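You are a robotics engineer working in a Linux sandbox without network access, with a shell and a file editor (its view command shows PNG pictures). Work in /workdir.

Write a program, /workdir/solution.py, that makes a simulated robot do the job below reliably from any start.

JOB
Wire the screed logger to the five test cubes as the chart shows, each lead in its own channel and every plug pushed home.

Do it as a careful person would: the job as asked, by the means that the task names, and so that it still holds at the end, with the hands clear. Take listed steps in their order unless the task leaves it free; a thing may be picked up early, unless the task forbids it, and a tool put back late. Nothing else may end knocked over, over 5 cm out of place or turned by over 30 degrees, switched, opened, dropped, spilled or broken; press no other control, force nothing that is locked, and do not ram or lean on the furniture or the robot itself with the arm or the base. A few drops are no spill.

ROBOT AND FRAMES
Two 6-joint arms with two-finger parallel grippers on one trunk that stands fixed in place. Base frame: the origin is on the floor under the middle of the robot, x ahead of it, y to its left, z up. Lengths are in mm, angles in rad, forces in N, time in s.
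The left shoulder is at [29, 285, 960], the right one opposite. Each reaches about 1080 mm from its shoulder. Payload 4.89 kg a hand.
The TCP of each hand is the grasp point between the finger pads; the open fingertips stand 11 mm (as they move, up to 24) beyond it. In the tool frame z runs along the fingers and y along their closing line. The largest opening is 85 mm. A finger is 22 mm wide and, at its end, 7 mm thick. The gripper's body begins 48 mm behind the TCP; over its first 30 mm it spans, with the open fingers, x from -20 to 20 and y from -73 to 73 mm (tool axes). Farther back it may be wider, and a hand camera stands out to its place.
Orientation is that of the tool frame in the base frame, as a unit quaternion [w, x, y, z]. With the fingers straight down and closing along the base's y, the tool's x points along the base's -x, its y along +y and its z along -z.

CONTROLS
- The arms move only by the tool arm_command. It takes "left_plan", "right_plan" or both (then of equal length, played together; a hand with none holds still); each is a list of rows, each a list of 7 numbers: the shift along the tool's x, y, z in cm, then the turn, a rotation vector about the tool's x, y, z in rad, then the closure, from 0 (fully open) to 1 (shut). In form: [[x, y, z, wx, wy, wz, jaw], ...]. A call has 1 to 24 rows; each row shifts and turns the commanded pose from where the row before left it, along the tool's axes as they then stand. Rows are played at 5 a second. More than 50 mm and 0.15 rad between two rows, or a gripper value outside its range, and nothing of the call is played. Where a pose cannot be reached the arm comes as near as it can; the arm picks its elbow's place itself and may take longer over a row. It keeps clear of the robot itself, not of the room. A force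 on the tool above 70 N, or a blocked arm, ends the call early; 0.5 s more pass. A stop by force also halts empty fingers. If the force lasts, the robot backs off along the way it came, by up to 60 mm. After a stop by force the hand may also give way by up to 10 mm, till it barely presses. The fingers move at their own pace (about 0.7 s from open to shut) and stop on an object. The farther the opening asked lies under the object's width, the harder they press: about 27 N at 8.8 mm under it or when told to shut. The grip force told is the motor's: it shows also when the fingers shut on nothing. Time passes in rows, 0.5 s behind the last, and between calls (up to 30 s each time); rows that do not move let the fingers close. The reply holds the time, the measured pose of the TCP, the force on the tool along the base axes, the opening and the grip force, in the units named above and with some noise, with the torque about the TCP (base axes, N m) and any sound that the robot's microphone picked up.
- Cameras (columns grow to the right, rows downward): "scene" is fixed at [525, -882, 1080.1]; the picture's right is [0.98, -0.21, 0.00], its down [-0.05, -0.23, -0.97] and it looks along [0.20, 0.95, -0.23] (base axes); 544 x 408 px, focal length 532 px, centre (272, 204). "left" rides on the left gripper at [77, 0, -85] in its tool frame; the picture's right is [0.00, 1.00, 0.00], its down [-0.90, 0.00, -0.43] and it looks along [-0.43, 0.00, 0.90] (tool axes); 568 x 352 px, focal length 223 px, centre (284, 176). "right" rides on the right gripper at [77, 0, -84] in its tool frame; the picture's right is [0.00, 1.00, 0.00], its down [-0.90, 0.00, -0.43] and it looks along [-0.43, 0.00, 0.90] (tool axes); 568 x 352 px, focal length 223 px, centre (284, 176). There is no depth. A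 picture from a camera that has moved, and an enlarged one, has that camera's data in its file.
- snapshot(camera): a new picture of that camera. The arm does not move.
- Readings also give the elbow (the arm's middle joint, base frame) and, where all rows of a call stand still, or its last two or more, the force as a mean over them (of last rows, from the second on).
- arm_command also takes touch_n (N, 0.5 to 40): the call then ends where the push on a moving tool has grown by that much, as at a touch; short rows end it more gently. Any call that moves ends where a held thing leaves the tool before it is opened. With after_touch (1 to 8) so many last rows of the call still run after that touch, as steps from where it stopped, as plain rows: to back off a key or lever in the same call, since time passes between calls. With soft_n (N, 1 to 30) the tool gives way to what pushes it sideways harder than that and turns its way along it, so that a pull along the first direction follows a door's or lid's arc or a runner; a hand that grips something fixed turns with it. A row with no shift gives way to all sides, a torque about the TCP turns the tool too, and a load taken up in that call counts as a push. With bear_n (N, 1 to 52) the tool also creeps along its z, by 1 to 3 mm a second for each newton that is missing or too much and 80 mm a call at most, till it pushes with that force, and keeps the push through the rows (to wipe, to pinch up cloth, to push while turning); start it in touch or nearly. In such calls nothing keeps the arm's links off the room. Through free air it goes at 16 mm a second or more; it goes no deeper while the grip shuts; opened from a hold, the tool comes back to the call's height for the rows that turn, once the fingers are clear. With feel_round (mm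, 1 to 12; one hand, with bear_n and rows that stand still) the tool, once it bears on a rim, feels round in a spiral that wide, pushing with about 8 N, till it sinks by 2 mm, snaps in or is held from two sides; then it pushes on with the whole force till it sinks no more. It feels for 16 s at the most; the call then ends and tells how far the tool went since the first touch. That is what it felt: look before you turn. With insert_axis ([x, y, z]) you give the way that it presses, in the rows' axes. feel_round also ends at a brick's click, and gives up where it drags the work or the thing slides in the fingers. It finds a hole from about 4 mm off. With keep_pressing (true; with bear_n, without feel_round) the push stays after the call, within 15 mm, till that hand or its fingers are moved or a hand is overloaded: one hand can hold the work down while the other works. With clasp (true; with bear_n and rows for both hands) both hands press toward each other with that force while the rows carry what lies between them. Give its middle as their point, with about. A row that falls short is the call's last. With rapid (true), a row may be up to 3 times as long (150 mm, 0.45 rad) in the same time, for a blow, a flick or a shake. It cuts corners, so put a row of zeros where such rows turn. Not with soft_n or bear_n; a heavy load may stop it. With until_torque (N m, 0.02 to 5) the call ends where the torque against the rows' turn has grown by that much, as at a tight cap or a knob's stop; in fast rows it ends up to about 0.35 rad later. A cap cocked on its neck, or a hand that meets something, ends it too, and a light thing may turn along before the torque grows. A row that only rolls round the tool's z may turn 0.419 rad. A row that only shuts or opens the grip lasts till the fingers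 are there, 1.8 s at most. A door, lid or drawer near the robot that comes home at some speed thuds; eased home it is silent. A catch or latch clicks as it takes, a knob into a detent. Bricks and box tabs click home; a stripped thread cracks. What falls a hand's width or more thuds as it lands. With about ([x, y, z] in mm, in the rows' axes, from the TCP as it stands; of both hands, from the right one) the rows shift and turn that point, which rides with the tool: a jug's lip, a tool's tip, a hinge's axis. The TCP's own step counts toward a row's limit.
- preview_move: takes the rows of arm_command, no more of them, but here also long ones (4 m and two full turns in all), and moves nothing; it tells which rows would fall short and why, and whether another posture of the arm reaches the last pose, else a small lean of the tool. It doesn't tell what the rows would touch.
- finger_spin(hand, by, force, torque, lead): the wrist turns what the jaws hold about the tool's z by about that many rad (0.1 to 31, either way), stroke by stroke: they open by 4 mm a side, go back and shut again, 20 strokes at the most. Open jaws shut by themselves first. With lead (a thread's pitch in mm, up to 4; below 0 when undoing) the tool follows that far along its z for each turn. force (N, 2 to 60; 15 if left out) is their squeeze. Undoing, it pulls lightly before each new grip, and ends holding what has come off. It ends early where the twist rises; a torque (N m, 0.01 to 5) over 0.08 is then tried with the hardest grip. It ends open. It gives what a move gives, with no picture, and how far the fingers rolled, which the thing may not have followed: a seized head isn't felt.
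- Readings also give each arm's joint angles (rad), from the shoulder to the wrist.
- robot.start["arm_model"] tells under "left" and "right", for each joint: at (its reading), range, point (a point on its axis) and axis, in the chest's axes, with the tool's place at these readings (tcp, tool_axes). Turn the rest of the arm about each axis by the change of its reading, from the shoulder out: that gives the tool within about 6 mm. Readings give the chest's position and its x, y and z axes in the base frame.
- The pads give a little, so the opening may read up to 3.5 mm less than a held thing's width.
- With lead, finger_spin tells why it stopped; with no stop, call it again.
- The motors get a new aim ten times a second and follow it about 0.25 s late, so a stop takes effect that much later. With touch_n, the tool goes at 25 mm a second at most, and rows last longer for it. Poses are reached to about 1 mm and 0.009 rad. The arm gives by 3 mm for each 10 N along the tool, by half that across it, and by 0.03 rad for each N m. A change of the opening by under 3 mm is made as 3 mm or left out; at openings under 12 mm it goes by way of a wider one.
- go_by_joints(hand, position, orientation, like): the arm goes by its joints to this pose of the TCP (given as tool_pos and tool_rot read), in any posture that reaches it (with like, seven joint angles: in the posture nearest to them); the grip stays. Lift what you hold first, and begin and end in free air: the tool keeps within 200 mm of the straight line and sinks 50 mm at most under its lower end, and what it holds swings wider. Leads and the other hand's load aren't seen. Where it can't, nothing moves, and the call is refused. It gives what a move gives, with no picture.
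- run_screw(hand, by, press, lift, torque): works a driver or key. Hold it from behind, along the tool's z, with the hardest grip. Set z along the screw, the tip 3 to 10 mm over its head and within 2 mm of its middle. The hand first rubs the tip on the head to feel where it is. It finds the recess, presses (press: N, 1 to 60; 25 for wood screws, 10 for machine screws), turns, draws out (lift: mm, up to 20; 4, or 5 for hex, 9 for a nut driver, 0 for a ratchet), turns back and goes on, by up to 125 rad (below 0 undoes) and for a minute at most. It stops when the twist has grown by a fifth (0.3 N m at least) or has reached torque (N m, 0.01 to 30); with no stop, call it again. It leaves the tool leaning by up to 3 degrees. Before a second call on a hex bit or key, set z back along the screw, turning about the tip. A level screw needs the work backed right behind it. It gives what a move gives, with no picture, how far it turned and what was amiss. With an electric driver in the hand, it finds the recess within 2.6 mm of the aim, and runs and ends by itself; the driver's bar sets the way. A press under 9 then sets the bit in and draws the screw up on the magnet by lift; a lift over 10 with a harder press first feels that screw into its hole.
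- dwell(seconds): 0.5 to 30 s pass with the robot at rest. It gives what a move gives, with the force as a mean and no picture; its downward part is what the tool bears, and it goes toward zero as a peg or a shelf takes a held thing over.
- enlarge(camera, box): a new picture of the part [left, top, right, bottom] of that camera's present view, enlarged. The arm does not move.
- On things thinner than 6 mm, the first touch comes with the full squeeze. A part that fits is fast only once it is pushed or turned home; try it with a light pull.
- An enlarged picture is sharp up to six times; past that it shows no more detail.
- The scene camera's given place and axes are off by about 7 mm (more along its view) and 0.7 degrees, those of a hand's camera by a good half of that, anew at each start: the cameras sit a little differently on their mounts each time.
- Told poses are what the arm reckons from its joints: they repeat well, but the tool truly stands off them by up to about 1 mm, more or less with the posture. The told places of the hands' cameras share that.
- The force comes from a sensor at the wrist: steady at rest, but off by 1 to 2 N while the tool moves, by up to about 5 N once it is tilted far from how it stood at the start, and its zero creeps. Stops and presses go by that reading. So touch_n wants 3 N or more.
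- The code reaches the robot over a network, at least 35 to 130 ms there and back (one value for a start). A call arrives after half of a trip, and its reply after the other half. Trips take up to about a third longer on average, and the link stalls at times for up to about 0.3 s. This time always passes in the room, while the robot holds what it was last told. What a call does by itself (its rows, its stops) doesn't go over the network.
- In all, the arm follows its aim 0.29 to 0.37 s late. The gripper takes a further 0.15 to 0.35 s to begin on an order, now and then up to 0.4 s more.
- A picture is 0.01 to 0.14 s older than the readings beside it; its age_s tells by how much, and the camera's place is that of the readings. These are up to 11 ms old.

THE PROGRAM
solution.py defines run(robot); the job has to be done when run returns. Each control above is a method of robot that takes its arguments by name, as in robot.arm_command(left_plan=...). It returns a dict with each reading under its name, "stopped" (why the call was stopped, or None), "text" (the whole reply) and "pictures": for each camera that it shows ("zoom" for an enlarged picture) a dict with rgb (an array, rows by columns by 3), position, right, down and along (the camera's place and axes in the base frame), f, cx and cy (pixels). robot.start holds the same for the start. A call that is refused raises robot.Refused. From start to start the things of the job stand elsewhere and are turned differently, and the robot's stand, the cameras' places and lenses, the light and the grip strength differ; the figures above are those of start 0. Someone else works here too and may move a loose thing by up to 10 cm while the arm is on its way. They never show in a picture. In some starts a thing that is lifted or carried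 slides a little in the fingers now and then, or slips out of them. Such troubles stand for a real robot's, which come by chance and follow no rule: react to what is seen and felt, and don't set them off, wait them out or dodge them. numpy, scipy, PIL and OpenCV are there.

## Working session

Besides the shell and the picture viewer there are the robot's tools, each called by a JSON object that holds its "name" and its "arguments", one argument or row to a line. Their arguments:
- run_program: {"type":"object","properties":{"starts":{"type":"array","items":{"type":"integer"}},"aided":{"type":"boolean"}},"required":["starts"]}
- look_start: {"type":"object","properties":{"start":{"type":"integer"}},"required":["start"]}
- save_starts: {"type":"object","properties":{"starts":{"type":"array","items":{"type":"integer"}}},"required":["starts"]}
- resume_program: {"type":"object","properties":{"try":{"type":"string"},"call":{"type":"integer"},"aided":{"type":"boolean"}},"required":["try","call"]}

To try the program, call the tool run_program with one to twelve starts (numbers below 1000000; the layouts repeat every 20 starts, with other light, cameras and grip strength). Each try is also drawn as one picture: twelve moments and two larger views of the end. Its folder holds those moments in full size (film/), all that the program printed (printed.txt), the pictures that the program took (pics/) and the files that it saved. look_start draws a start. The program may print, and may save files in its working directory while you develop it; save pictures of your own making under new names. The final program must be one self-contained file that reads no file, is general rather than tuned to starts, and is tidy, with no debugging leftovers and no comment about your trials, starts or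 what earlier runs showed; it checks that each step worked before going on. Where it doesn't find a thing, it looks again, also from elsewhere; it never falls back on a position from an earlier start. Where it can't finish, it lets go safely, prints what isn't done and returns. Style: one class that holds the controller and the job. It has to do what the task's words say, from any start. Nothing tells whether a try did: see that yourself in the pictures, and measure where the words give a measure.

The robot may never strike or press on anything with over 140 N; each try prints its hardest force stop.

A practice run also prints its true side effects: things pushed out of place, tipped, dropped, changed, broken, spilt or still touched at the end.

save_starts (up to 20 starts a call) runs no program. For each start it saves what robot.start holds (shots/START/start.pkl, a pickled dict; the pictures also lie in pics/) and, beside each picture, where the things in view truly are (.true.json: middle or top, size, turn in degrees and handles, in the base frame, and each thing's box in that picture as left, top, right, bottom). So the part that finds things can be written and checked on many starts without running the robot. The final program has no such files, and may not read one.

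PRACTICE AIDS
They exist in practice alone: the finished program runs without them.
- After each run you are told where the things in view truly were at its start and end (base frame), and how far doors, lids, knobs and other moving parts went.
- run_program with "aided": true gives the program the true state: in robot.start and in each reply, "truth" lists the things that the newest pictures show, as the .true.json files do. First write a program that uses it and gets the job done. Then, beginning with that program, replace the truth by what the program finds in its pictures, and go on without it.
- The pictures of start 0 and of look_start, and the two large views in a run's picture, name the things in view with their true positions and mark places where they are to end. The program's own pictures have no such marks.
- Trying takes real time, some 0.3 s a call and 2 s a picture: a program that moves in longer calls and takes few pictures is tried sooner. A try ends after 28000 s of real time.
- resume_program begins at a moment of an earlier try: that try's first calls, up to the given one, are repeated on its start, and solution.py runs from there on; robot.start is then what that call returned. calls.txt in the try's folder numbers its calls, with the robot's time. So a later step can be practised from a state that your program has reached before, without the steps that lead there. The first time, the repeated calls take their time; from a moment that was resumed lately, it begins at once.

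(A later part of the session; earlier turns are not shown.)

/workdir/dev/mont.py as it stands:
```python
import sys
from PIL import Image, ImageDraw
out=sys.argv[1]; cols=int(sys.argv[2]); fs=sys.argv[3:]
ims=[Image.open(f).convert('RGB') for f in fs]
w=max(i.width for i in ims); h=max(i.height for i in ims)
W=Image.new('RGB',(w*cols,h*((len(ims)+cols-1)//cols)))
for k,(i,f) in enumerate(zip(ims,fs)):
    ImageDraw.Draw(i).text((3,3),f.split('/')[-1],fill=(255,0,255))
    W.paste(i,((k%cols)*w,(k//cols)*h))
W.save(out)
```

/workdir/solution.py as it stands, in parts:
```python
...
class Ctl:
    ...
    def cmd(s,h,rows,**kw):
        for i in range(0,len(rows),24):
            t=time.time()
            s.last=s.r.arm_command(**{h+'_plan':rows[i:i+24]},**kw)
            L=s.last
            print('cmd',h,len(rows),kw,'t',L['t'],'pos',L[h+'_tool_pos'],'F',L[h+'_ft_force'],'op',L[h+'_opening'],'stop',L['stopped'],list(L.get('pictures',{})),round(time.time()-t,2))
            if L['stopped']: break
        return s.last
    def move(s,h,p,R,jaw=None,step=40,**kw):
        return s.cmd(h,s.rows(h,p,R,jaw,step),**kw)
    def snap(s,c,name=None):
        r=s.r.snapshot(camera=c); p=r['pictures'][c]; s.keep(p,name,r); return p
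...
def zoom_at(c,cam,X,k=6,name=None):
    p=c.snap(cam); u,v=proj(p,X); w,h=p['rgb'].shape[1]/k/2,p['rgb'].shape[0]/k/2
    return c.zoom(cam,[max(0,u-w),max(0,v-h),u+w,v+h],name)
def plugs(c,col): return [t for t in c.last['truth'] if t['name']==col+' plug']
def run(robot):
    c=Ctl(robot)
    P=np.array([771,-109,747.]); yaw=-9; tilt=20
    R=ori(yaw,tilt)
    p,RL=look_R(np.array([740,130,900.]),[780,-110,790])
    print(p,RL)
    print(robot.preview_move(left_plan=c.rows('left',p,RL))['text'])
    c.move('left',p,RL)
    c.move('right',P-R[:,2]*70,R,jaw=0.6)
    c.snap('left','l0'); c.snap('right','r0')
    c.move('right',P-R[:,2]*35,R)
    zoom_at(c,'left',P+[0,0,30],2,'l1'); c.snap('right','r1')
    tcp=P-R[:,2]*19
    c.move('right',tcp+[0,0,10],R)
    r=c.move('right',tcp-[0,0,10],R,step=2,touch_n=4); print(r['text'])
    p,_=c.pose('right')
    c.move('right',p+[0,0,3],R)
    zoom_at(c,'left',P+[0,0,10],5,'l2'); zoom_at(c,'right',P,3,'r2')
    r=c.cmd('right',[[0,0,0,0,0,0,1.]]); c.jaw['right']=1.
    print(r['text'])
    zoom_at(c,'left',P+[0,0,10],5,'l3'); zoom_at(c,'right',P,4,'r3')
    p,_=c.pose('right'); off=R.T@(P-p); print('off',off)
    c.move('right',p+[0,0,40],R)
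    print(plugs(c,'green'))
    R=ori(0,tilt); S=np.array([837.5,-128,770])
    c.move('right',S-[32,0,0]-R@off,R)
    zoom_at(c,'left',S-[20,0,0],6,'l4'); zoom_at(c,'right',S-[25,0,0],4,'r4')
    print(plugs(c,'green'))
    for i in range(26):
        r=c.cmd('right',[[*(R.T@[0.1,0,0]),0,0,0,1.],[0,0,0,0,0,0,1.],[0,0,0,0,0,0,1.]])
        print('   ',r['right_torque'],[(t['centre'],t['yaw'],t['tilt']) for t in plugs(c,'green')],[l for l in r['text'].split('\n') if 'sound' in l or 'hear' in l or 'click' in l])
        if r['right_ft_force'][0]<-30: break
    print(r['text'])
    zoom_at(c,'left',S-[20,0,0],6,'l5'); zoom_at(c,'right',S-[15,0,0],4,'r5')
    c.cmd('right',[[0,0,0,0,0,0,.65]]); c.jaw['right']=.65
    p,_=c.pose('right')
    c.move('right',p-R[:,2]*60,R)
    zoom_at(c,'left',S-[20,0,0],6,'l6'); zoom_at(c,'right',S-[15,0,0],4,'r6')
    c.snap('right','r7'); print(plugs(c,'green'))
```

{"name": "run_program", "arguments": {
  "starts": [0],
  "aided": true
}}

```text
start 0: the program ran to its end; ended at 54 s after 64 calls; force stops 0; side effects: none; picture: runs/004_start0/film.png
truly, at the start (base frame, mm): red lead middle [640.0, 94.0, 744.0]; red plug middle [742.0, 112.0, 747.0], turned -93.0 degrees; red plug middle [734.0, 55.0, 747.0], turned -98.0 degrees; yellow lead middle [682.0, 192.0, 743.0]; yellow plug middle [760.0, 259.0, 747.0], turned -66.0 degrees; yellow plug middle [784.0, 205.0, 747.0], turned -67.0 degrees; blue lead middle [626.0, -318.0, 744.0]; blue plug middle [724.0, -285.0, 747.0], turned -87.0 degrees; blue plug middle [725.0, -345.0, 747.0], turned -89.0 degrees; green lead middle [679.0, -63.0, 743.0]; green plug middle [781.0, -50.0, 747.0], turned -99.0 degrees; green plug middle [771.0, -109.0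, 747.0], turned -99.0 degrees; white lead middle [660.0, -231.0, 743.0]; white plug middle [749.0, -178.0, 747.0], turned -76.0 degrees; white plug middle [763.0, -236.0, 747.0], turned -76.0 degrees
truly, at the end (base frame, mm): red lead middle [640.0, 94.0, 744.0]; red plug middle [742.0, 112.0, 747.0], turned -93.0 degrees; red plug middle [734.0, 55.0, 747.0], turned -98.0 degrees; yellow lead middle [682.0, 192.0, 743.0]; yellow plug middle [760.0, 259.0, 747.0], turned -66.0 degrees; yellow plug middle [784.0, 205.0, 747.0], turned -67.0 degrees; blue lead middle [626.0, -318.0, 744.0]; blue plug middle [724.0, -285.0, 747.0], turned -87.0 degrees; blue plug middle [725.0, -345.0, 747.0], turned -89.0 degrees; green lead middle [699.0, -94.0, 743.0]; green plug middle [782.0, -50.0, 747.0], turned -87.0 degrees; green plug middle [812.0, -125.0, 747.0], turned -92.0 degrees; white lead middle [660.0, -231.0, 743.0]; white plug middle [749.0, -178.0, 747.0], turned -76.0 degrees; white plug middle [763.0, -236.0, 747.0], turned -76.0 degrees; screed logger middle [874.0, -90.0, 785.0], turned -90.0 degrees
3 {} t 43.4 pos [811.3, -127.3, 790.6] F [-22.6, -1.0, -1.1] op 13.9 stop None [] 0.68
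    [0.02, 0.33, -0.03] [([782.0, -50.0, 747.0], -87.0, 90), ([812.0, -128.0, 769.0], -90.0, 93)] []
cmd right 3 {} t 44.7 pos [812.1, -127.4, 790.7] F [-23.0, -1.1, -1.2] op 13.9 stop None [] 0.83
    [0.03, 0.29, -0.02] [([782.0, -50.0, 747.0], -87.0, 90), ([812.0, -128.0, 769.0], -90.0, 94)] []
cmd right 3 {} t 46.0 pos [812.8, -127.4, 790.7] F [-22.8, -1.0, -1.9] op 13.9 stop None [] 0.69
    [0.04, 0.32, -0.03] [([782.0, -50.0, 747.0], -87.0, 90), ([812.0, -128.0, 769.0], -90.0, 93)] []
cmd right 3 {} t 47.4 pos [814.2, -127.1, 790.3] F [-23.1, -0.9, -1.3] op 13.9 stop None [] 0.77
    [0.07, 0.3, -0.01] [([782.0, -50.0, 747.0], -87.0, 90), ([812.0, -128.0, 768.0], -89.0, 95)] []
cmd right 3 {} t 48.7 pos [814.6, -127.0, 790.2] F [-23.2, -1.2, -1.9] op 13.9 stop None [] 0.67
    [0.07, 0.32, -0.02] [([782.0, -50.0, 747.0], -87.0, 90), ([812.0, -128.0, 768.0], -89.0, 95)] []
cmd right 3 {} t 50.0 pos [816.0, -127.2, 790.2] F [-22.7, -0.7, -1.9] op 13.9 stop None [] 0.85
    [0.07, 0.33, -0.01] [([782.0, -50.0, 747.0], -87.0, 90), ([812.0, -128.0, 767.0], -89.0, 96)] []
t: 50.0
left_tool_pos: [758.9, 18.5, 885.0]
left_tool_rot: [0.261, 0.608, 0.717, -0.221]
left_ft_force: [0.5, -0.7, 1.2]
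left_mean force: [0.38, -0.62, 1.02]
left_torque: [0.18, 0.04, -0.02]
left_opening: 85.2
left_grip_force: 0.1
left_joint angles: [0.166, 0.749, 0.0, 1.442, 2.457, 0.918, -1.15]
left_elbow: [343.9, 365.1, 1271.1]
right_tool_pos: [816.0, -127.2, 790.2]
right_tool_rot: [0.162, -0.001, 0.987, -0.001]
right_ft_force: [-22.7, -0.7, -1.9]
right_mean force: [-22.83, -0.73, -2.01]
right_torque: [0.07, 0.33, -0.01]
right_opening: 13.9
right_grip_force: 27.0
right_joint angles: [0.225, 0.874, 0.0, 1.368, 2.559, 1.642, 0.211]
right_elbow: [376.1, -340.1, 1232.0]
right joints allow a turn about the tool's z of: [2.793, -3.142]
chest position: [-0.4, -0.1, 960.1]
chest axes: [[1.0, 0.0, 0.0004], [0.0, 1.0, 0.0], [-0.0004, 0.0, 1.0]]
cmd right 1 {} t 52.4 pos [815.8, -127.2, 790.2] F [-1.1, -0.3, 0.4] op 30.0 stop None [] 0.92
cmd right 2 {} t 53.6 pos [801.1, -128.1, 848.8] F [-1.0, 0.1, 0.4] op 30.0 stop None [] 0.26
[{'name': 'green plug', 'centre': [782.0, -50.0, 747.0], 'size': [14.0, 14.0, 54.0], 'yaw': -87.0, 'tilt': 90, 'foot_top_z': [740.0, 754.0]}, {'name': 'green plug', 'centre': [812.0, -125.0, 747.0], 'size': [14.0, 14.0, 54.0], 'yaw': -92.0, 'tilt': 90, 'foot_top_z': [740.0, 754.0]}]
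```

```bash
cd /workdir/runs/004_start0; grep -E "^cmd|^    |^off|stop|touch" printed.txt | cut -c1-170 | head -60; python3 ../../dev/mont.py /workdir/tmp/m.png 3 l1.png l2.png l3.png r1.png r2.png r3.png l4.png l5.png l6.png r4.png r5.png r6.png
```

```text
cmd left 12 {} t 3.2 pos [758.3, 18.6, 884.5] F [0.1, 0.0, 1.4] op 85.2 stop None [] 0.71
cmd right 11 {} t 6.1 pos [746.9, -104.3, 812.5] F [-0.9, -0.2, 0.2] op 34.0 stop None [] 0.68
cmd right 1 {} t 7.2 pos [759.2, -106.8, 780.2] F [-0.8, -0.4, 0.2] op 34.0 stop None [] 0.23
cmd right 1 {} t 8.3 pos [764.5, -108.1, 774.7] F [-0.9, -0.1, 0.0] op 34.0 stop None [] 0.23
cmd right 10 {'touch_n': 4} t 10.2 pos [764.4, -108.1, 765.7] F [-0.7, -0.1, 1.1] op 34.0 stop stopped in row 7 (right hand): the force on the tool changed by as much as 
stopped in row 7 (right hand): the force on the tool changed by as much as was asked; the commanded pose now lies on the row's line, as far along as the tool got
cmd right 1 {} t 11.1 pos [764.2, -108.1, 768.7] F [-0.9, 0.1, 0.0] op 34.0 stop None [] 0.22
cmd right 1 {} t 12.6 pos [764.3, -108.0, 768.8] F [-0.9, 0.1, 0.2] op 13.9 stop None [] 0.44
off [ 1.09061173  0.06042258 22.80212523]
cmd right 1 {} t 13.8 pos [764.6, -108.1, 808.1] F [-1.1, -0.1, -0.3] op 13.9 stop None [] 0.52
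cmd right 2 {} t 14.9 pos [798.3, -128.2, 792.5] F [-1.1, 0.0, 0.0] op 13.9 stop None [] 0.72
cmd right 3 {} t 16.5 pos [799.2, -128.5, 792.5] F [-0.9, 0.0, -0.2] op 13.9 stop None [] 0.59
    [0.01, -0.14, -0.01] [([782.0, -50.0, 747.0], -88.0, 90), ([806.0, -129.0, 771.0], -89.0, 90)] []
cmd right 3 {} t 17.8 pos [800.3, -128.7, 792.3] F [-1.0, 0.1, 0.0] op 13.9 stop None [] 0.66
    [0.0, -0.15, -0.02] [([782.0, -50.0, 747.0], -88.0, 90), ([807.0, -129.0, 771.0], -89.0, 90)] []
cmd right 3 {} t 19.2 pos [801.0, -128.3, 792.6] F [-0.9, 0.0, 0.1] op 13.9 stop None [] 0.66
    [0.02, -0.13, -0.01] [([782.0, -50.0, 747.0], -88.0, 90), ([808.0, -129.0, 771.0], -89.0, 90)] []
cmd right 3 {} t 20.5 pos [802.2, -128.5, 792.3] F [-1.0, -0.2, 0.3] op 13.9 stop None [] 0.59
    [0.05, -0.13, 0.01] [([782.0, -50.0, 747.0], -88.0, 90), ([809.0, -129.0, 771.0], -89.0, 90)] []
cmd right 3 {} t 21.8 pos [803.2, -128.6, 792.4] F [-1.3, 0.0, 0.3] op 13.9 stop None [] 0.6
    [0.01, -0.17, -0.03] [([782.0, -50.0, 747.0], -88.0, 90), ([810.0, -129.0, 770.0], -89.0, 90)] []
cmd right 3 {} t 23.2 pos [804.2, -127.9, 792.4] F [-1.3, -0.1, 0.2] op 13.9 stop None [] 0.83
    [0.01, -0.19, -0.02] [([782.0, -50.0, 747.0], -87.0, 90), ([811.0, -128.0, 770.0], -89.0, 90)] []
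cmd right 3 {} t 24.5 pos [804.4, -127.9, 792.5] F [-4.0, -0.1, 0.6] op 13.9 stop None [] 0.59
    [0.05, -0.16, -0.01] [([782.0, -50.0, 747.0], -87.0, 90), ([811.0, -128.0, 770.0], -89.0, 90)] []
cmd right 3 {} t 25.8 pos [804.5, -127.9, 792.6] F [-7.2, 0.0, 1.2] op 13.9 stop None [] 0.59
    [0.05, -0.1, -0.01] [([782.0, -50.0, 747.0], -87.0, 90), ([811.0, -128.0, 771.0], -89.0, 90)] []
cmd right 3 {} t 27.1 pos [804.5, -127.9, 792.6] F [-7.0, 0.0, 1.1] op 13.9 stop None [] 0.57
    [0.05, -0.1, 0.0] [([782.0, -50.0, 747.0], -87.0, 90), ([811.0, -128.0, 770.0], -89.0, 90)] []
cmd right 3 {} t 28.6 pos [804.6, -128.0, 792.6] F [-10.3, 0.1, 1.1] op 13.9 stop None [] 0.76
    [0.04, -0.08, 0.0] [([782.0, -50.0, 747.0], -87.0, 90), ([811.0, -128.0, 770.0], -89.0, 90)] []
cmd right 3 {} t 29.9 pos [805.4, -127.8, 792.4] F [-12.6, -1.1, 1.2] op 13.9 stop None [] 0.7
    [-0.02, -0.04, -0.04] [([782.0, -50.0, 747.0], -87.0, 90), ([812.0, -128.0, 770.0], -90.0, 90)] []
cmd right 3 {} t 31.3 pos [805.4, -127.9, 792.4] F [-13.9, 0.1, 1.8] op 13.9 stop None [] 0.6
    [0.02, 0.01, 0.0] [([782.0, -50.0, 747.0], -87.0, 90), ([812.0, -128.0, 770.0], -90.0, 90)] []
cmd right 3 {} t 32.6 pos [805.9, -127.7, 791.8] F [-16.8, -1.6, -0.3] op 13.9 stop None [] 0.77
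    [-0.02, 0.07, -0.05] [([782.0, -50.0, 747.0], -87.0, 90), ([812.0, -128.0, 770.0], -90.0, 91)] []
cmd right 3 {} t 33.9 pos [806.4, -127.6, 791.3] F [-17.8, -0.9, -0.4] op 13.9 stop None [] 0.93
    [0.05, 0.14, -0.03] [([782.0, -50.0, 747.0], -87.0, 90), ([812.0, -128.0, 769.0], -90.0, 92)] []
cmd right 3 {} t 35.3 pos [806.7, -127.5, 791.3] F [-18.1, -1.3, -0.6] op 13.9 stop None [] 0.75
    [0.0, 0.13, -0.06] [([782.0, -50.0, 747.0], -87.0, 90), ([812.0, -128.0, 770.0], -90.0, 92)] []
cmd right 3 {} t 36.6 pos [807.7, -127.6, 790.7] F [-18.0, 0.2, -1.4] op 13.9 stop None [] 0.87
    [0.06, 0.18, 0.0] [([782.0, -50.0, 747.0], -87.0, 90), ([812.0, -128.0, 769.0], -90.0, 93)] []
cmd right 3 {} t 37.9 pos [808.2, -127.5, 790.5] F [-20.0, -0.5, -1.2] op 13.9 stop None [] 0.89
    [0.0, 0.19, -0.04] [([782.0, -50.0, 747.0], -87.0, 90), ([812.0, -128.0, 769.0], -90.0, 94)] []
cmd right 3 {} t 39.3 pos [808.6, -127.5, 790.4] F [-20.8, -1.4, -0.9] op 13.9 stop None [] 0.9
    [-0.02, 0.21, -0.07] [([782.0, -50.0, 747.0], -87.0, 90), ([812.0, -128.0, 769.0], -90.0, 94)] []
cmd right 3 {} t 40.6 pos [809.5, -127.4, 790.9] F [-22.1, -0.8, -1.7] op 13.9 stop None [] 0.73
    [0.02, 0.3, -0.02] [([782.0, -50.0, 747.0], -87.0, 90), ([812.0, -128.0, 769.0], -89.0, 93)] []
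cmd right 3 {} t 42.0 pos [810.4, -127.6, 790.9] F [-22.8, -0.8, -1.1] op 13.9 stop None [] 0.8
    [0.01, 0.29, -0.04] [([782.0, -50.0, 747.0], -87.0, 90), ([812.0, -128.0, 769.0], -90.0, 93)] []
cmd right 3 {} t 43.4 pos [811.3, -127.3, 790.6] F [-22.6, -1.0, -1.1] op 13.9 stop None [] 0.68
    [0.02, 0.33, -0.03] [([782.0, -50.0, 747.0], -87.0, 90), ([812.0, -128.0, 769.0], -90.0, 93)] []
cmd right 3 {} t 44.7 pos [812.1, -127.4, 790.7] F [-23.0, -1.1, -1.2] op 13.9 stop None [] 0.83
    [0.03, 0.29, -0.02] [([782.0, -50.0, 747.0], -87.0, 90), ([812.0, -128.0, 769.0], -90.0, 94)] []
cmd right 3 {} t 46.0 pos [812.8, -127.4, 790.7] F [-22.8, -1.0, -1.9] op 13.9 stop None [] 0.69
    [0.04, 0.32, -0.03] [([782.0, -50.0, 747.0], -87.0, 90), ([812.0, -128.0, 769.0], -90.0, 93)] []
cmd right 3 {} t 47.4 pos [814.2, -127.1, 790.3] F [-23.1, -0.9, -1.3] op 13.9 stop None [] 0.77
    [0.07, 0.3, -0.01] [([782.0, -50.0, 747.0], -87.0, 90), ([812.0, -128.0, 768.0], -89.0, 95)] []
cmd right 3 {} t 48.7 pos [814.6, -127.0, 790.2] F [-23.2, -1.2, -1.9] op 13.9 stop None [] 0.67
```

View /workdir/tmp/m.png

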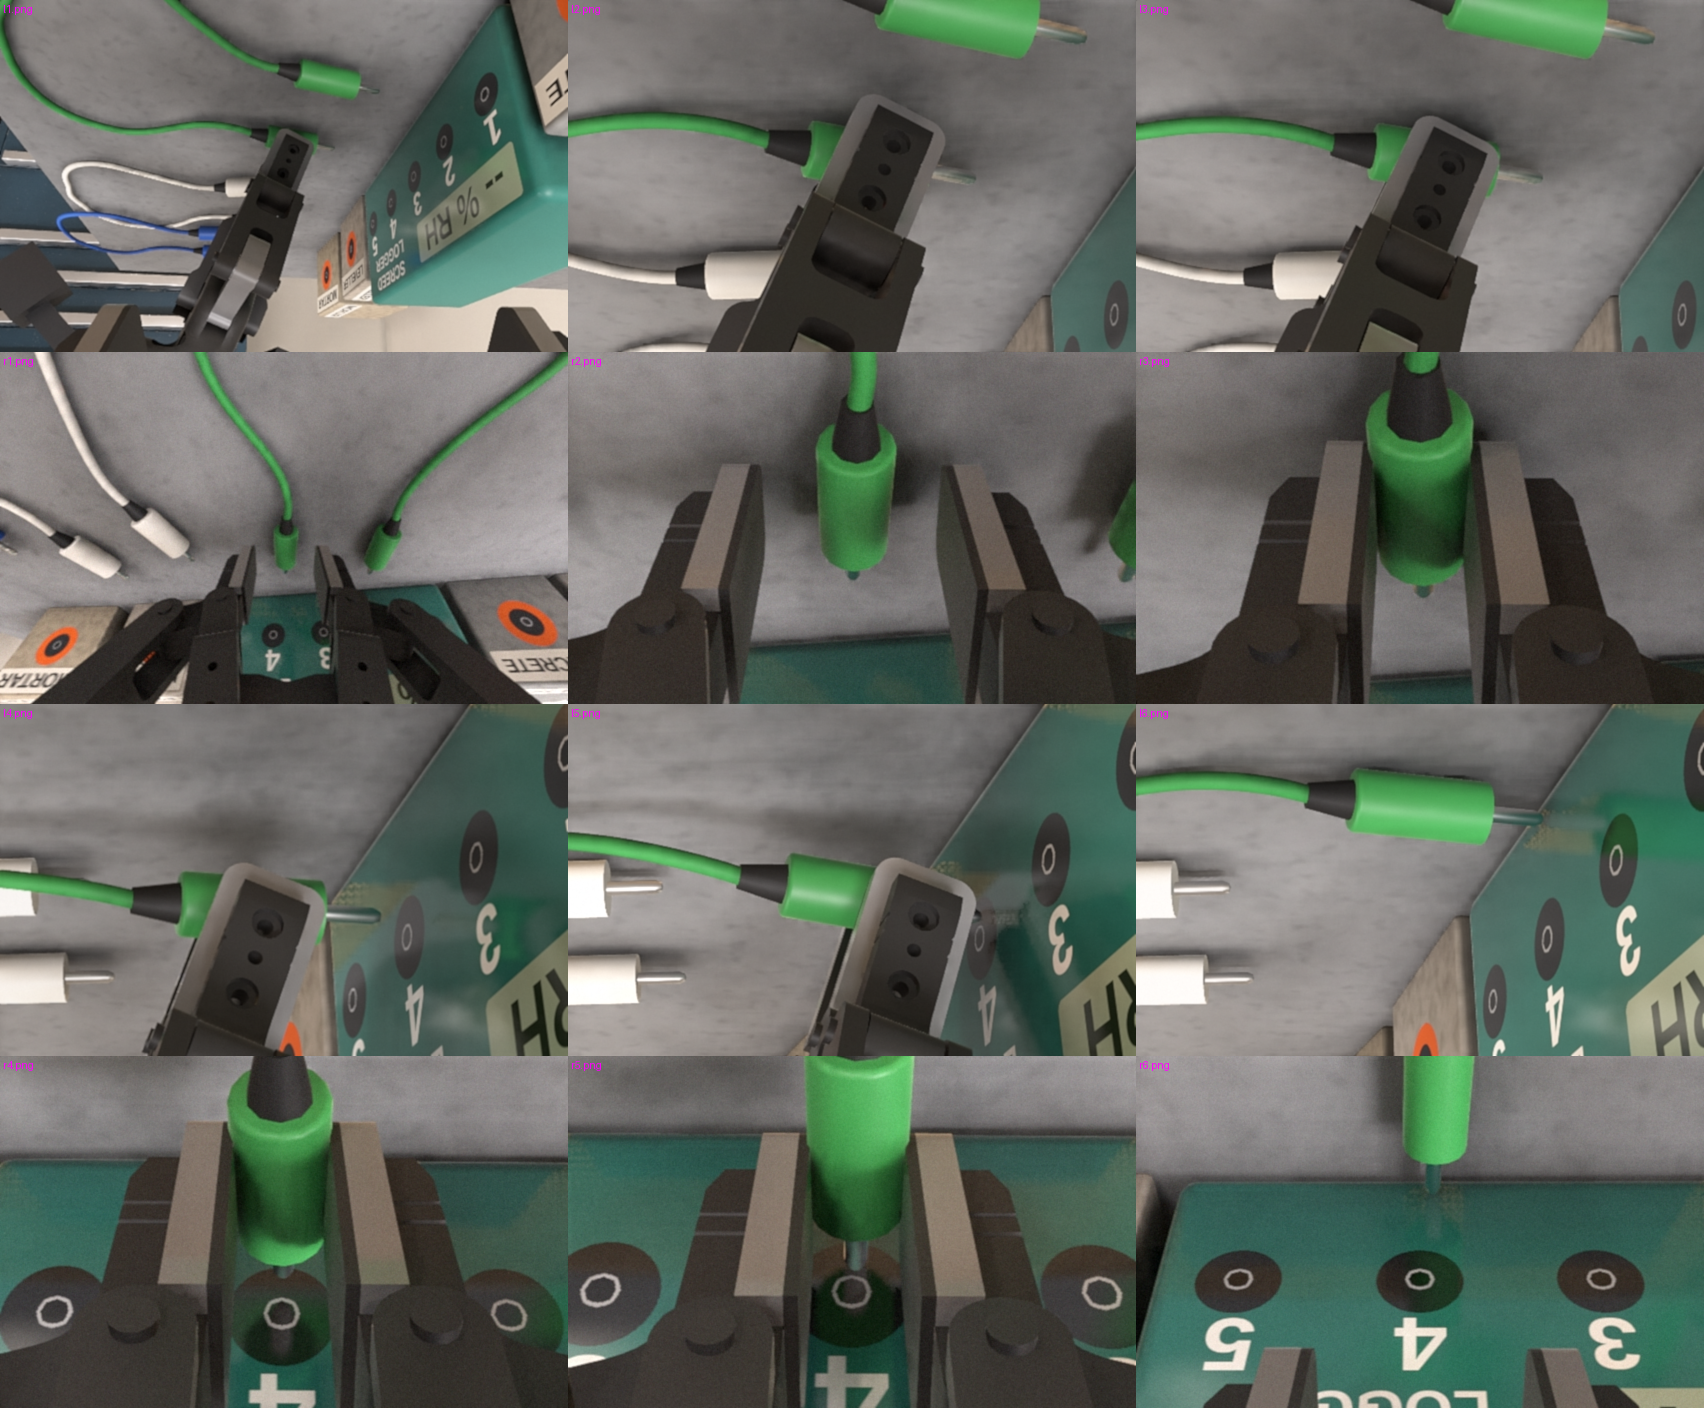

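```bash
cd /workdir && python3 - <<'EOF'
s=open('solution.py').read()
s=s.replace("S=np.array([837.5,-128,770])","S=np.array([838.5,-128,774.5])").replace("range(26)","range(28)").replace("<-30","<-20")
s=s.replace("c.cmd('right',[[0,0,0,0,0,0,.65]])","c.cmd('right',[[0,0,0,0,0,0,.7]])")
open('solution.py','w').write(s)
EOF
```

```text
(no output)
```

{"name": "run_program", "arguments": {
  "starts": [0],
  "aided": true
}}

```text
start 0: the program ran to its end; ended at 57 s after 66 calls; force stops 0; side effects: none; picture: runs/005_start0/film.png
truly, at the start (base frame, mm): red lead middle [640.0, 94.0, 744.0]; red plug middle [742.0, 112.0, 747.0], turned -93.0 degrees; red plug middle [734.0, 55.0, 747.0], turned -98.0 degrees; yellow lead middle [682.0, 192.0, 743.0]; yellow plug middle [760.0, 259.0, 747.0], turned -66.0 degrees; yellow plug middle [784.0, 205.0, 747.0], turned -67.0 degrees; blue lead middle [626.0, -318.0, 744.0]; blue plug middle [724.0, -285.0, 747.0], turned -87.0 degrees; blue plug middle [725.0, -345.0, 747.0], turned -89.0 degrees; green lead middle [679.0, -63.0, 743.0]; green plug middle [781.0, -50.0, 747.0], turned -99.0 degrees; green plug middle [771.0, -109.0, 747.0], turned -99.0 degrees; white lead middle [660.0, -231.0, 743.0]; white plug middle [749.0, -178.0, 747.0], turned -76.0 degrees; white plug middle [763.0, -236.0, 747.0], turned -76.0 degrees
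truly, at the end (base frame, mm): red lead middle [640.0, 94.0, 744.0]; red plug middle [742.0, 112.0, 747.0], turned -93.0 degrees; red plug middle [734.0, 55.0, 747.0], turned -98.0 degrees; yellow lead middle [682.0, 192.0, 743.0]; yellow plug middle [760.0, 259.0, 747.0], turned -66.0 degrees; yellow plug middle [784.0, 205.0, 747.0], turned -67.0 degrees; blue lead middle [626.0, -318.0, 744.0]; blue plug middle [724.0, -285.0, 747.0], turned -87.0 degrees; blue plug middle [725.0, -345.0, 747.0], turned -89.0 degrees; green lead middle [707.0, -99.0, 750.0]; green plug middle [783.0, -51.0, 747.0], turned -85.0 degrees; green plug middle [826.0, -128.0, 775.0], turned -90.0 degrees; white lead middle [660.0, -231.0, 743.0]; white plug middle [749.0, -178.0, 747.0], turned -76.0 degrees; white plug middle [763.0, -236.0, 747.0], turned -76.0 degrees; screed logger middle [874.0, -90.0, 785.0], turned -90.0 degrees
p']
cmd right 3 {} t 46.0 pos [819.0, -127.9, 796.3] F [-9.5, -2.4, 1.4] op 13.9 stop None [] 0.65
    [-0.01, -0.01, -0.07] [([783.0, -51.0, 747.0], -85.0, 90), ([826.0, -128.0, 775.0], -90.0, 90)] []
cmd right 3 {} t 47.4 pos [819.2, -127.9, 796.4] F [-10.9, -2.7, 1.3] op 13.9 stop None [] 0.59
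    [0.0, 0.03, -0.06] [([783.0, -51.0, 747.0], -85.0, 90), ([826.0, -128.0, 775.0], -90.0, 90)] []
cmd right 3 {} t 48.7 pos [819.3, -127.9, 796.4] F [-13.9, -2.7, 1.7] op 13.9 stop None [] 0.62
    [0.0, 0.09, -0.05] [([783.0, -51.0, 747.0], -85.0, 90), ([826.0, -128.0, 775.0], -90.0, 90)] []
cmd right 3 {} t 50.0 pos [819.4, -127.8, 796.5] F [-18.2, -4.9, 2.6] op 13.9 stop None [] 0.75
    [-0.05, 0.2, -0.1] [([783.0, -51.0, 747.0], -85.0, 90), ([826.0, -128.0, 775.0], -90.0, 90)] []
cmd right 3 {} t 51.4 pos [820.1, -127.6, 796.6] F [-19.0, -4.0, 2.4] op 13.9 stop None [] 0.78
    [-0.05, 0.23, -0.09] [([783.0, -51.0, 747.0], -85.0, 90), ([826.0, -128.0, 775.0], -90.0, 90)] []
cmd right 3 {} t 52.7 pos [820.5, -127.7, 796.6] F [-19.4, -2.3, 2.3] op 13.9 stop None [] 0.83
    [-0.06, 0.23, -0.1] [([783.0, -51.0, 747.0], -85.0, 90), ([826.0, -128.0, 775.0], -90.0, 90)] []
t: 52.7
left_tool_pos: [758.5, 18.6, 885.1]
left_tool_rot: [0.262, 0.607, 0.717, -0.221]
left_ft_force: [0.4, -0.6, 0.8]
left_mean force: [0.47, -0.61, 0.98]
left_torque: [0.12, 0.01, -0.03]
left_opening: 85.2
left_grip_force: 0.1
left_joint angles: [0.164, 0.749, 0.0, 1.442, 2.457, 0.916, -1.15]
left_elbow: [344.0, 365.9, 1271.0]
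right_tool_pos: [820.5, -127.7, 796.6]
right_tool_rot: [0.167, 0.0, 0.986, -0.003]
right_ft_force: [-19.4, -2.3, 2.3]
right_mean force: [-19.58, -2.64, 2.4]
right_torque: [-0.06, 0.23, -0.1]
right_opening: 13.9
right_grip_force: 26.4
right_joint angles: [0.225, 0.873, 0.0, 1.358, 2.555, 1.649, 0.213]
right_elbow: [376.0, -340.0, 1232.9]
right joints allow a turn about the tool's z of: [2.793, -3.142]
chest position: [-0.4, -0.1, 960.1]
chest axes: [[1.0, 0.0, 0.0005], [0.0, 1.0, 0.0], [-0.0005, 0.0, 1.0]]
cmd right 1 {} t 54.7 pos [820.5, -127.7, 796.7] F [-0.9, 0.2, 0.3] op 25.6 stop None [] 0.8
cmd right 2 {} t 56.5 pos [805.2, -127.3, 852.6] F [-0.7, 0.0, 0.1] op 29.5 stop None [] 0.48
[{'name': 'green plug', 'centre': [783.0, -51.0, 747.0], 'size': [14.0, 14.0, 54.0], 'yaw': -85.0, 'tilt': 90, 'foot_top_z': [740.0, 754.0]}, {'name': 'green plug', 'centre': [826.0, -128.0, 775.0], 'size': [14.0, 14.0, 54.0], 'yaw': -90.0, 'tilt': 90, 'foot_top_z': [768.0, 782.0]}]
```

```bash
cd /workdir/runs/005_start0; grep -E "^cmd|^    |^off|stop|touch|ound|click" printed.txt | sed 's/(\[78[12].0, -[45].\.0, 747.0\], -8..0, 90),//; s/cmd right 3 {}//; s/stop None.*//' | cut -c1-120 | tail -n +10 | paste - - | head -60; python3 ../../dev/mont.py /workdir/tmp/m.png 3  l4.png l5.png l6.png r4.png r5.png r6.png
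```

```text
cmd right 1 {} t 14.0 pos [764.4, -108.7, 809.1] F [-0.9, -0.5, 0.2] op 13.9 	cmd right 2 {} t 15.1 pos [799.8, -127.5, 796.0] F [-0.9, -0.1, 0.0] op 13.9 
 t 16.7 pos [800.8, -127.9, 795.4] F [-1.1, -0.1, 0.1] op 13.9 	    [0.04, -0.13, -0.03] [ ([807.0, -128.0, 774.0], -90.0, 90)] []
 t 18.0 pos [801.5, -127.5, 795.8] F [-0.6, 0.1, -0.1] op 13.9 	    [0.02, -0.09, -0.04] [ ([808.0, -128.0, 774.0], -90.0, 90)] []
 t 19.4 pos [802.6, -127.7, 795.6] F [-0.8, -0.1, -0.2] op 13.9 	    [0.03, -0.12, -0.01] [ ([809.0, -128.0, 774.0], -90.0, 90)] []
 t 20.7 pos [803.4, -127.8, 795.6] F [-1.0, 0.0, 0.1] op 13.9 	    [0.01, -0.15, -0.02] [ ([810.0, -128.0, 774.0], -90.0, 90)] []
 t 22.0 pos [804.5, -127.0, 795.6] F [-1.1, -0.2, 0.3] op 13.9 	    [0.05, -0.13, 0.01] [ ([811.0, -127.0, 774.0], -90.0, 90)] []
 t 23.4 pos [805.3, -127.3, 795.8] F [-1.3, -0.4, 0.3] op 13.9 	    [0.06, -0.15, 0.0] [ ([812.0, -128.0, 774.0], -90.0, 90)] []
 t 24.7 pos [806.0, -127.8, 795.7] F [-1.8, -0.6, 0.3] op 13.9 	    [0.02, -0.18, -0.03] [ ([813.0, -128.0, 774.0], -90.0, 91)] []
 t 26.0 pos [806.7, -128.1, 796.0] F [-2.5, -0.9, 0.4] op 13.9 	    [0.04, -0.15, -0.01] [ ([814.0, -128.0, 774.0], -90.0, 91)] []
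 t 27.4 pos [807.2, -127.9, 796.0] F [-4.3, -2.3, 0.7] op 13.9 	    [0.03, -0.12, -0.06] [ ([814.0, -128.0, 774.0], -90.0, 91)] []
 t 28.7 pos [808.2, -127.7, 795.9] F [-5.8, -2.4, 0.7] op 13.9 	    [0.03, -0.11, -0.06] [ ([815.0, -128.0, 774.0], -90.0, 91)] []
 t 30.0 pos [808.9, -127.9, 796.0] F [-6.6, -2.6, 0.8] op 13.9 	    [0.02, -0.09, -0.07] [ ([816.0, -128.0, 774.0], -90.0, 91)] []
 t 31.4 pos [810.5, -128.1, 796.0] F [-3.4, -2.2, 0.3] op 13.9 	    [0.03, -0.13, -0.05] [ ([817.0, -128.0, 774.0], -90.0, 91)] []
 t 32.7 pos [811.1, -128.0, 796.0] F [-3.5, -2.3, 0.4] op 13.9 	    [-0.01, -0.13, -0.06] [ ([818.0, -128.0, 774.0], -90.0, 91)] []
 t 34.0 pos [812.0, -127.9, 795.9] F [-5.8, -2.2, 0.7] op 13.9 	    [-0.01, -0.08, -0.07] [ ([819.0, -128.0, 774.0], -90.0, 91)] []
 t 35.4 pos [812.4, -127.9, 795.9] F [-7.1, -2.3, 0.9] op 13.9 	    [0.0, -0.07, -0.07] [ ([819.0, -128.0, 774.0], -90.0, 91)] []
 t 36.7 pos [812.4, -127.8, 795.9] F [-7.9, -2.7, 0.9] op 13.9 	    [0.03, -0.06, -0.07] [ ([819.0, -128.0, 774.0], -90.0, 91)] []
 t 38.0 pos [813.1, -127.9, 796.2] F [-9.7, -2.4, 1.0] op 13.9 	    [-0.01, 0.02, -0.07] [ ([820.0, -128.0, 774.0], -90.0, 91)] []
 t 39.4 pos [814.0, -128.3, 796.3] F [-9.9, -2.7, 0.8] op 13.9 	    [0.01, 0.02, -0.08] [ ([821.0, -128.0, 775.0], -90.0, 91)] []
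 t 40.7 pos [814.3, -128.3, 796.3] F [-11.7, -2.7, 0.6] op 13.9 	    [-0.02, 0.03, -0.09] [ ([821.0, -128.0, 775.0], -90.0, 91)] []
 t 42.0 pos [814.9, -127.7, 796.4] F [-14.0, -2.2, 1.2] op 13.9 	    [-0.02, 0.07, -0.09] [ ([821.0, -128.0, 775.0], -90.0, 90)] []
 t 43.4 pos [815.0, -127.7, 796.4] F [-14.1, -2.6, 1.4] op 13.9 	    [0.0, 0.12, -0.09] [ ([821.0, -128.0, 775.0], -90.0, 91)] []
 t 44.7 pos [818.5, -127.9, 796.3] F [-7.7, -2.6, 0.7] op 13.9 	    [-0.02, -0.05, -0.07] [([783.0, -51.0, 747.0], -85.0, 90), ([825.0, -128.0, 775.0], -90.0, 91)] ['heard: snap']
 t 46.0 pos [819.0, -127.9, 796.3] F [-9.5, -2.4, 1.4] op 13.9 	    [-0.01, -0.01, -0.07] [([783.0, -51.0, 747.0], -85.0, 90), ([826.0, -128.0, 775.0], -90.0, 90)] []
 t 47.4 pos [819.2, -127.9, 796.4] F [-10.9, -2.7, 1.3] op 13.9 	    [0.0, 0.03, -0.06] [([783.0, -51.0, 747.0], -85.0, 90), ([826.0, -128.0, 775.0], -90.0, 90)] []
 t 48.7 pos [819.3, -127.9, 796.4] F [-13.9, -2.7, 1.7] op 13.9 	    [0.0, 0.09, -0.05] [([783.0, -51.0, 747.0], -85.0, 90), ([826.0, -128.0, 775.0], -90.0, 90)] []
 t 50.0 pos [819.4, -127.8, 796.5] F [-18.2, -4.9, 2.6] op 13.9 	    [-0.05, 0.2, -0.1] [([783.0, -51.0, 747.0], -85.0, 90), ([826.0, -128.0, 775.0], -90.0, 90)] []
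 t 51.4 pos [820.1, -127.6, 796.6] F [-19.0, -4.0, 2.4] op 13.9 	    [-0.05, 0.23, -0.09] [([783.0, -51.0, 747.0], -85.0, 90), ([826.0, -128.0, 775.0], -90.0, 90)] []
 t 52.7 pos [820.5, -127.7, 796.6] F [-19.4, -2.3, 2.3] op 13.9 	    [-0.06, 0.23, -0.1] [([783.0, -51.0, 747.0], -85.0, 90), ([826.0, -128.0, 775.0], -90.0, 90)] []
cmd right 1 {} t 54.7 pos [820.5, -127.7, 796.7] F [-0.9, 0.2, 0.3] op 25.6 	cmd right 2 {} t 56.5 pos [805.2, -127.3, 852.6] F [-0.7, 0.0, 0.1] op 29.5 
```

View /workdir/tmp/m.png

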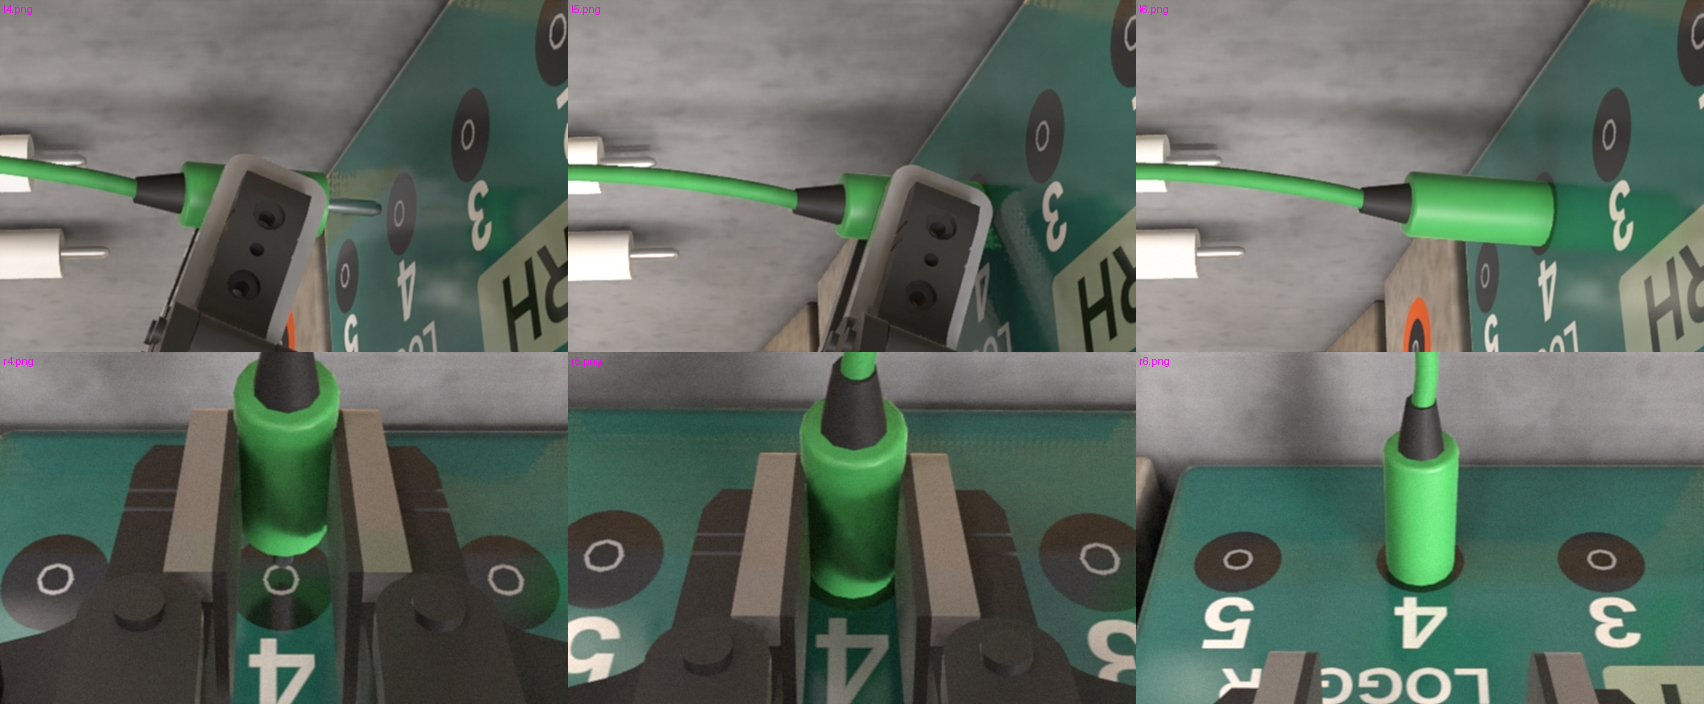

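```bash
cd /workdir && python3 - <<'EOF'
s=open('solution.py').read()
a=s.index("    zoom_at(c,'left',S-[20,0,0],6,'l4')")
s=s[:a]+'''
    S=np.array([838.5,-128,775])
    ax=R.T@[1,0,0]
    for dy,dz in [(0,1.5),(0,-1.5),(2,0),(-2,0),(0,2.5),(0,-2.5),(3,0),(0,3.5),(0,-3.5)]:
        for k in range(2): c.move('right',S+[-31,dy,dz]-R@off,R)
        t0=plugs(c,'green')
        r=c.cmd('right',[[*(ax*0.1),0,0,0,1.]]*10,touch_n=4)
        print('RES',dy,dz,[t['centre'] for t in t0 if t['centre'][2]>760],[(t['centre'],t['yaw'],t['tilt']) for t in plugs(c,'green') if t['centre'][2]>760],r['right_ft_force'])
        c.cmd('right',[[*(ax*-0.5),0,0,0,1.]]*2)
    for k in range(2): c.move('right',S+[-29,2.5,-2.5]-R@off,R)
    r=c.cmd('right',[[0,0,0,0,0,0,1.]]*5,bear_n=18,feel_round=5,insert_axis=list(ax))
    print('RES',r['text'],plugs(c,'green'))
'''
s=s.replace("    c.move('left',p,RL)\n","").replace("zoom_at(c,'left',P+[0,0,30],2,'l1');","").replace("    zoom_at(c,'left',P+[0,0,10],5,'l2');","   ").replace("    zoom_at(c,'left',P+[0,0,10],5,'l3');","   ").replace("     c.snap('right','r1')","    c.snap('right','r1')")
s=s.replace("c.move('right',p+[0,0,3],R)","c.move('right',p+[0,0,2],R)")
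open('solution.py','w').write(s)
EOF
tail -42 solution.py | head -24
```

```text
    return np.array(cam_pos)-R@[77,0,-85],R
def zoom_at(c,cam,X,k=6,name=None):
    p=c.snap(cam); u,v=proj(p,X); w,h=p['rgb'].shape[1]/k/2,p['rgb'].shape[0]/k/2
    return c.zoom(cam,[max(0,u-w),max(0,v-h),u+w,v+h],name)
def plugs(c,col): return [t for t in c.last['truth'] if t['name']==col+' plug']
def run(robot):
    c=Ctl(robot)
    P=np.array([771,-109,747.]); yaw=-9; tilt=20
    R=ori(yaw,tilt)
    p,RL=look_R(np.array([740,130,900.]),[780,-110,790])
    print(p,RL)
    print(robot.preview_move(left_plan=c.rows('left',p,RL))['text'])
    c.move('right',P-R[:,2]*70,R,jaw=0.6)
    c.snap('left','l0'); c.snap('right','r0')
    c.move('right',P-R[:,2]*35,R)
    c.snap('right','r1')
    tcp=P-R[:,2]*19
    c.move('right',tcp+[0,0,10],R)
    r=c.move('right',tcp-[0,0,10],R,step=2,touch_n=4); print(r['text'])
    p,_=c.pose('right')
    c.move('right',p+[0,0,2],R)
    zoom_at(c,'right',P,3,'r2')
    r=c.cmd('right',[[0,0,0,0,0,0,1.]]); c.jaw['right']=1.
    print(r['text'])
```

{"name": "run_program", "arguments": {
  "starts": [0],
  "aided": true
}}

```text
start 0: the program ran to its end; ended at 77 s after 55 calls; force stops 0; side effects: ml green lead b is still touched; picture: runs/006_start0/film.png
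truly, at the start (base frame, mm): red lead middle [640.0, 94.0, 744.0]; red plug middle [742.0, 112.0, 747.0], turned -93.0 degrees; red plug middle [734.0, 55.0, 747.0], turned -98.0 degrees; yellow lead middle [682.0, 192.0, 743.0]; yellow plug middle [760.0, 259.0, 747.0], turned -66.0 degrees; yellow plug middle [784.0, 205.0, 747.0], turned -67.0 degrees; blue lead middle [626.0, -318.0, 744.0]; blue plug middle [724.0, -285.0, 747.0], turned -87.0 degrees; blue plug middle [725.0, -345.0, 747.0], turned -89.0 degrees; green lead middle [679.0, -63.0, 743.0]; green plug middle [781.0, -50.0, 747.0], turned -99.0 degrees; green plug middle [771.0, -109.0, 747.0], turned -99.0 degrees; white lead middle [660.0, -231.0, 743.0]; white plug middle [749.0, -178.0, 747.0], turned -76.0 degrees; white plug middle [763.0, -236.0, 747.0], turned -76.0 degrees
truly, at the end (base frame, mm): red lead middle [640.0, 94.0, 744.0]; red plug middle [742.0, 112.0, 747.0], turned -93.0 degrees; red plug middle [734.0, 55.0, 747.0], turned -98.0 degrees; yellow lead middle [682.0, 192.0, 743.0]; yellow plug middle [760.0, 259.0, 747.0], turned -66.0 degrees; yellow plug middle [784.0, 205.0, 747.0], turned -67.0 degrees; blue lead middle [626.0, -318.0, 744.0]; blue plug middle [724.0, -285.0, 747.0], turned -87.0 degrees; blue plug middle [725.0, -345.0, 747.0], turned -89.0 degrees; green lead middle [702.0, -100.0, 759.0]; green plug middle [783.0, -50.0, 747.0], turned -84.0 degrees; green plug middle [817.0, -128.0, 780.0], turned -90.0 degrees; white lead middle [660.0, -231.0, 743.0]; white plug middle [749.0, -178.0, 747.0], turned -76.0 degrees; white plug middle [763.0, -236.0, 747.0], turned -76.0 degrees; screed logger middle [874.0, -90.0, 785.0], turned -90.0 degrees
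p None [] 0.68
cmd right 1 {} t 54.3 pos [800.7, -127.2, 792.7] F [-1.0, 0.1, 0.3] op 13.9 stop None [] 0.53
cmd right 1 {} t 55.2 pos [801.4, -127.6, 791.6] F [-1.0, -0.2, 0.3] op 13.9 stop None [] 0.46
cmd right 10 {'touch_n': 4} t 57.1 pos [805.0, -127.9, 792.0] F [-1.7, -0.2, -0.2] op 13.9 stop stopped in row 7 (right hand): the force on the tool changed by as much as was asked; the commanded pose now lies on the row's line, as far along as the tool got [] 1.13
RES 0 -3.5 [[808.0, -128.0, 771.0]] [([811.0, -128.0, 771.0], -90.0, 87)] [-1.7, -0.2, -0.2]
cmd right 2 {} t 58.3 pos [795.1, -128.0, 792.3] F [-0.8, -0.1, 0.0] op 13.9 stop None [] 0.64
cmd right 1 {} t 59.2 pos [803.1, -124.9, 792.7] F [-0.8, -0.3, 0.2] op 13.9 stop None [] 0.55
cmd right 1 {} t 60.1 pos [803.1, -125.1, 793.7] F [-1.4, -0.1, 0.1] op 13.9 stop None [] 0.48
cmd right 5 {'bear_n': 18, 'feel_round': 5, 'insert_axis': [np.float64(-0.9396926207859083), np.float64(0.0), np.float64(0.34202014332566866)]} t 77.2 pos [813.5, -127.7, 800.8] F [-2.8, -0.2, -0.8] op 13.9 stop stopped in row 5 (right hand): it sank and bears again, or is held from two sides; the commanded pose is now the measured one [] 10.99
RES t: 77.2
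left_tool_pos: [531.8, 175.6, 1106.0]
left_tool_rot: [0.0, 0.0, 1.0, 0.0]
left_ft_force: [0.3, 0.1, -0.2]
left_mean force: [0.36, -0.17, -0.17]
left_torque: [-0.03, 0.02, -0.01]
left_opening: 85.2
left_grip_force: 0.1
left_joint angles: [0.223, 0.058, 0.0, 1.607, 1.663, 1.571, 0.223]
left_elbow: [81.9, 407.8, 1384.1]
right_tool_pos: [813.5, -127.7, 800.8]
right_tool_rot: [0.137, 0.002, 0.991, -0.005]
right_ft_force: [-2.8, -0.2, -0.8]
right_mean force: [-9.4, -0.57, 0.79]
right_torque: [0.02, -0.15, -0.02]
right_opening: 13.9
right_grip_force: 26.5
right_joint angles: [0.223, 0.86, 0.0, 1.335, 2.461, 1.641, 0.22]
right_elbow: [373.1, -341.9, 1237.1]
right joints allow a turn about the tool's z of: [2.793, -3.142]
the right tool went since the first touch: [8.7, -2.5, 7.1]
chest position: [-0.0, -0.1, 960.1]
chest axes: [[1.0, 0.0, 0.0], [0.0, 1.0, 0.0], [0.0, 0.0, 1.0]]
stopped in row 5 (right hand): it sank and bears again, or is held from two sides; the commanded pose is now the measured one [{'name': 'green plug', 'centre': [783.0, -50.0, 747.0], 'size': [14.0, 14.0, 54.0], 'yaw': -84.0, 'tilt': 90, 'foot_top_z': [740.0, 755.0]}, {'name': 'green plug', 'centre': [817.0, -128.0, 780.0], 'size': [14.0, 14.0, 54.0], 'yaw': -90.0, 'tilt': 78, 'foot_top_z': [768.0, 793.0]}]
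```

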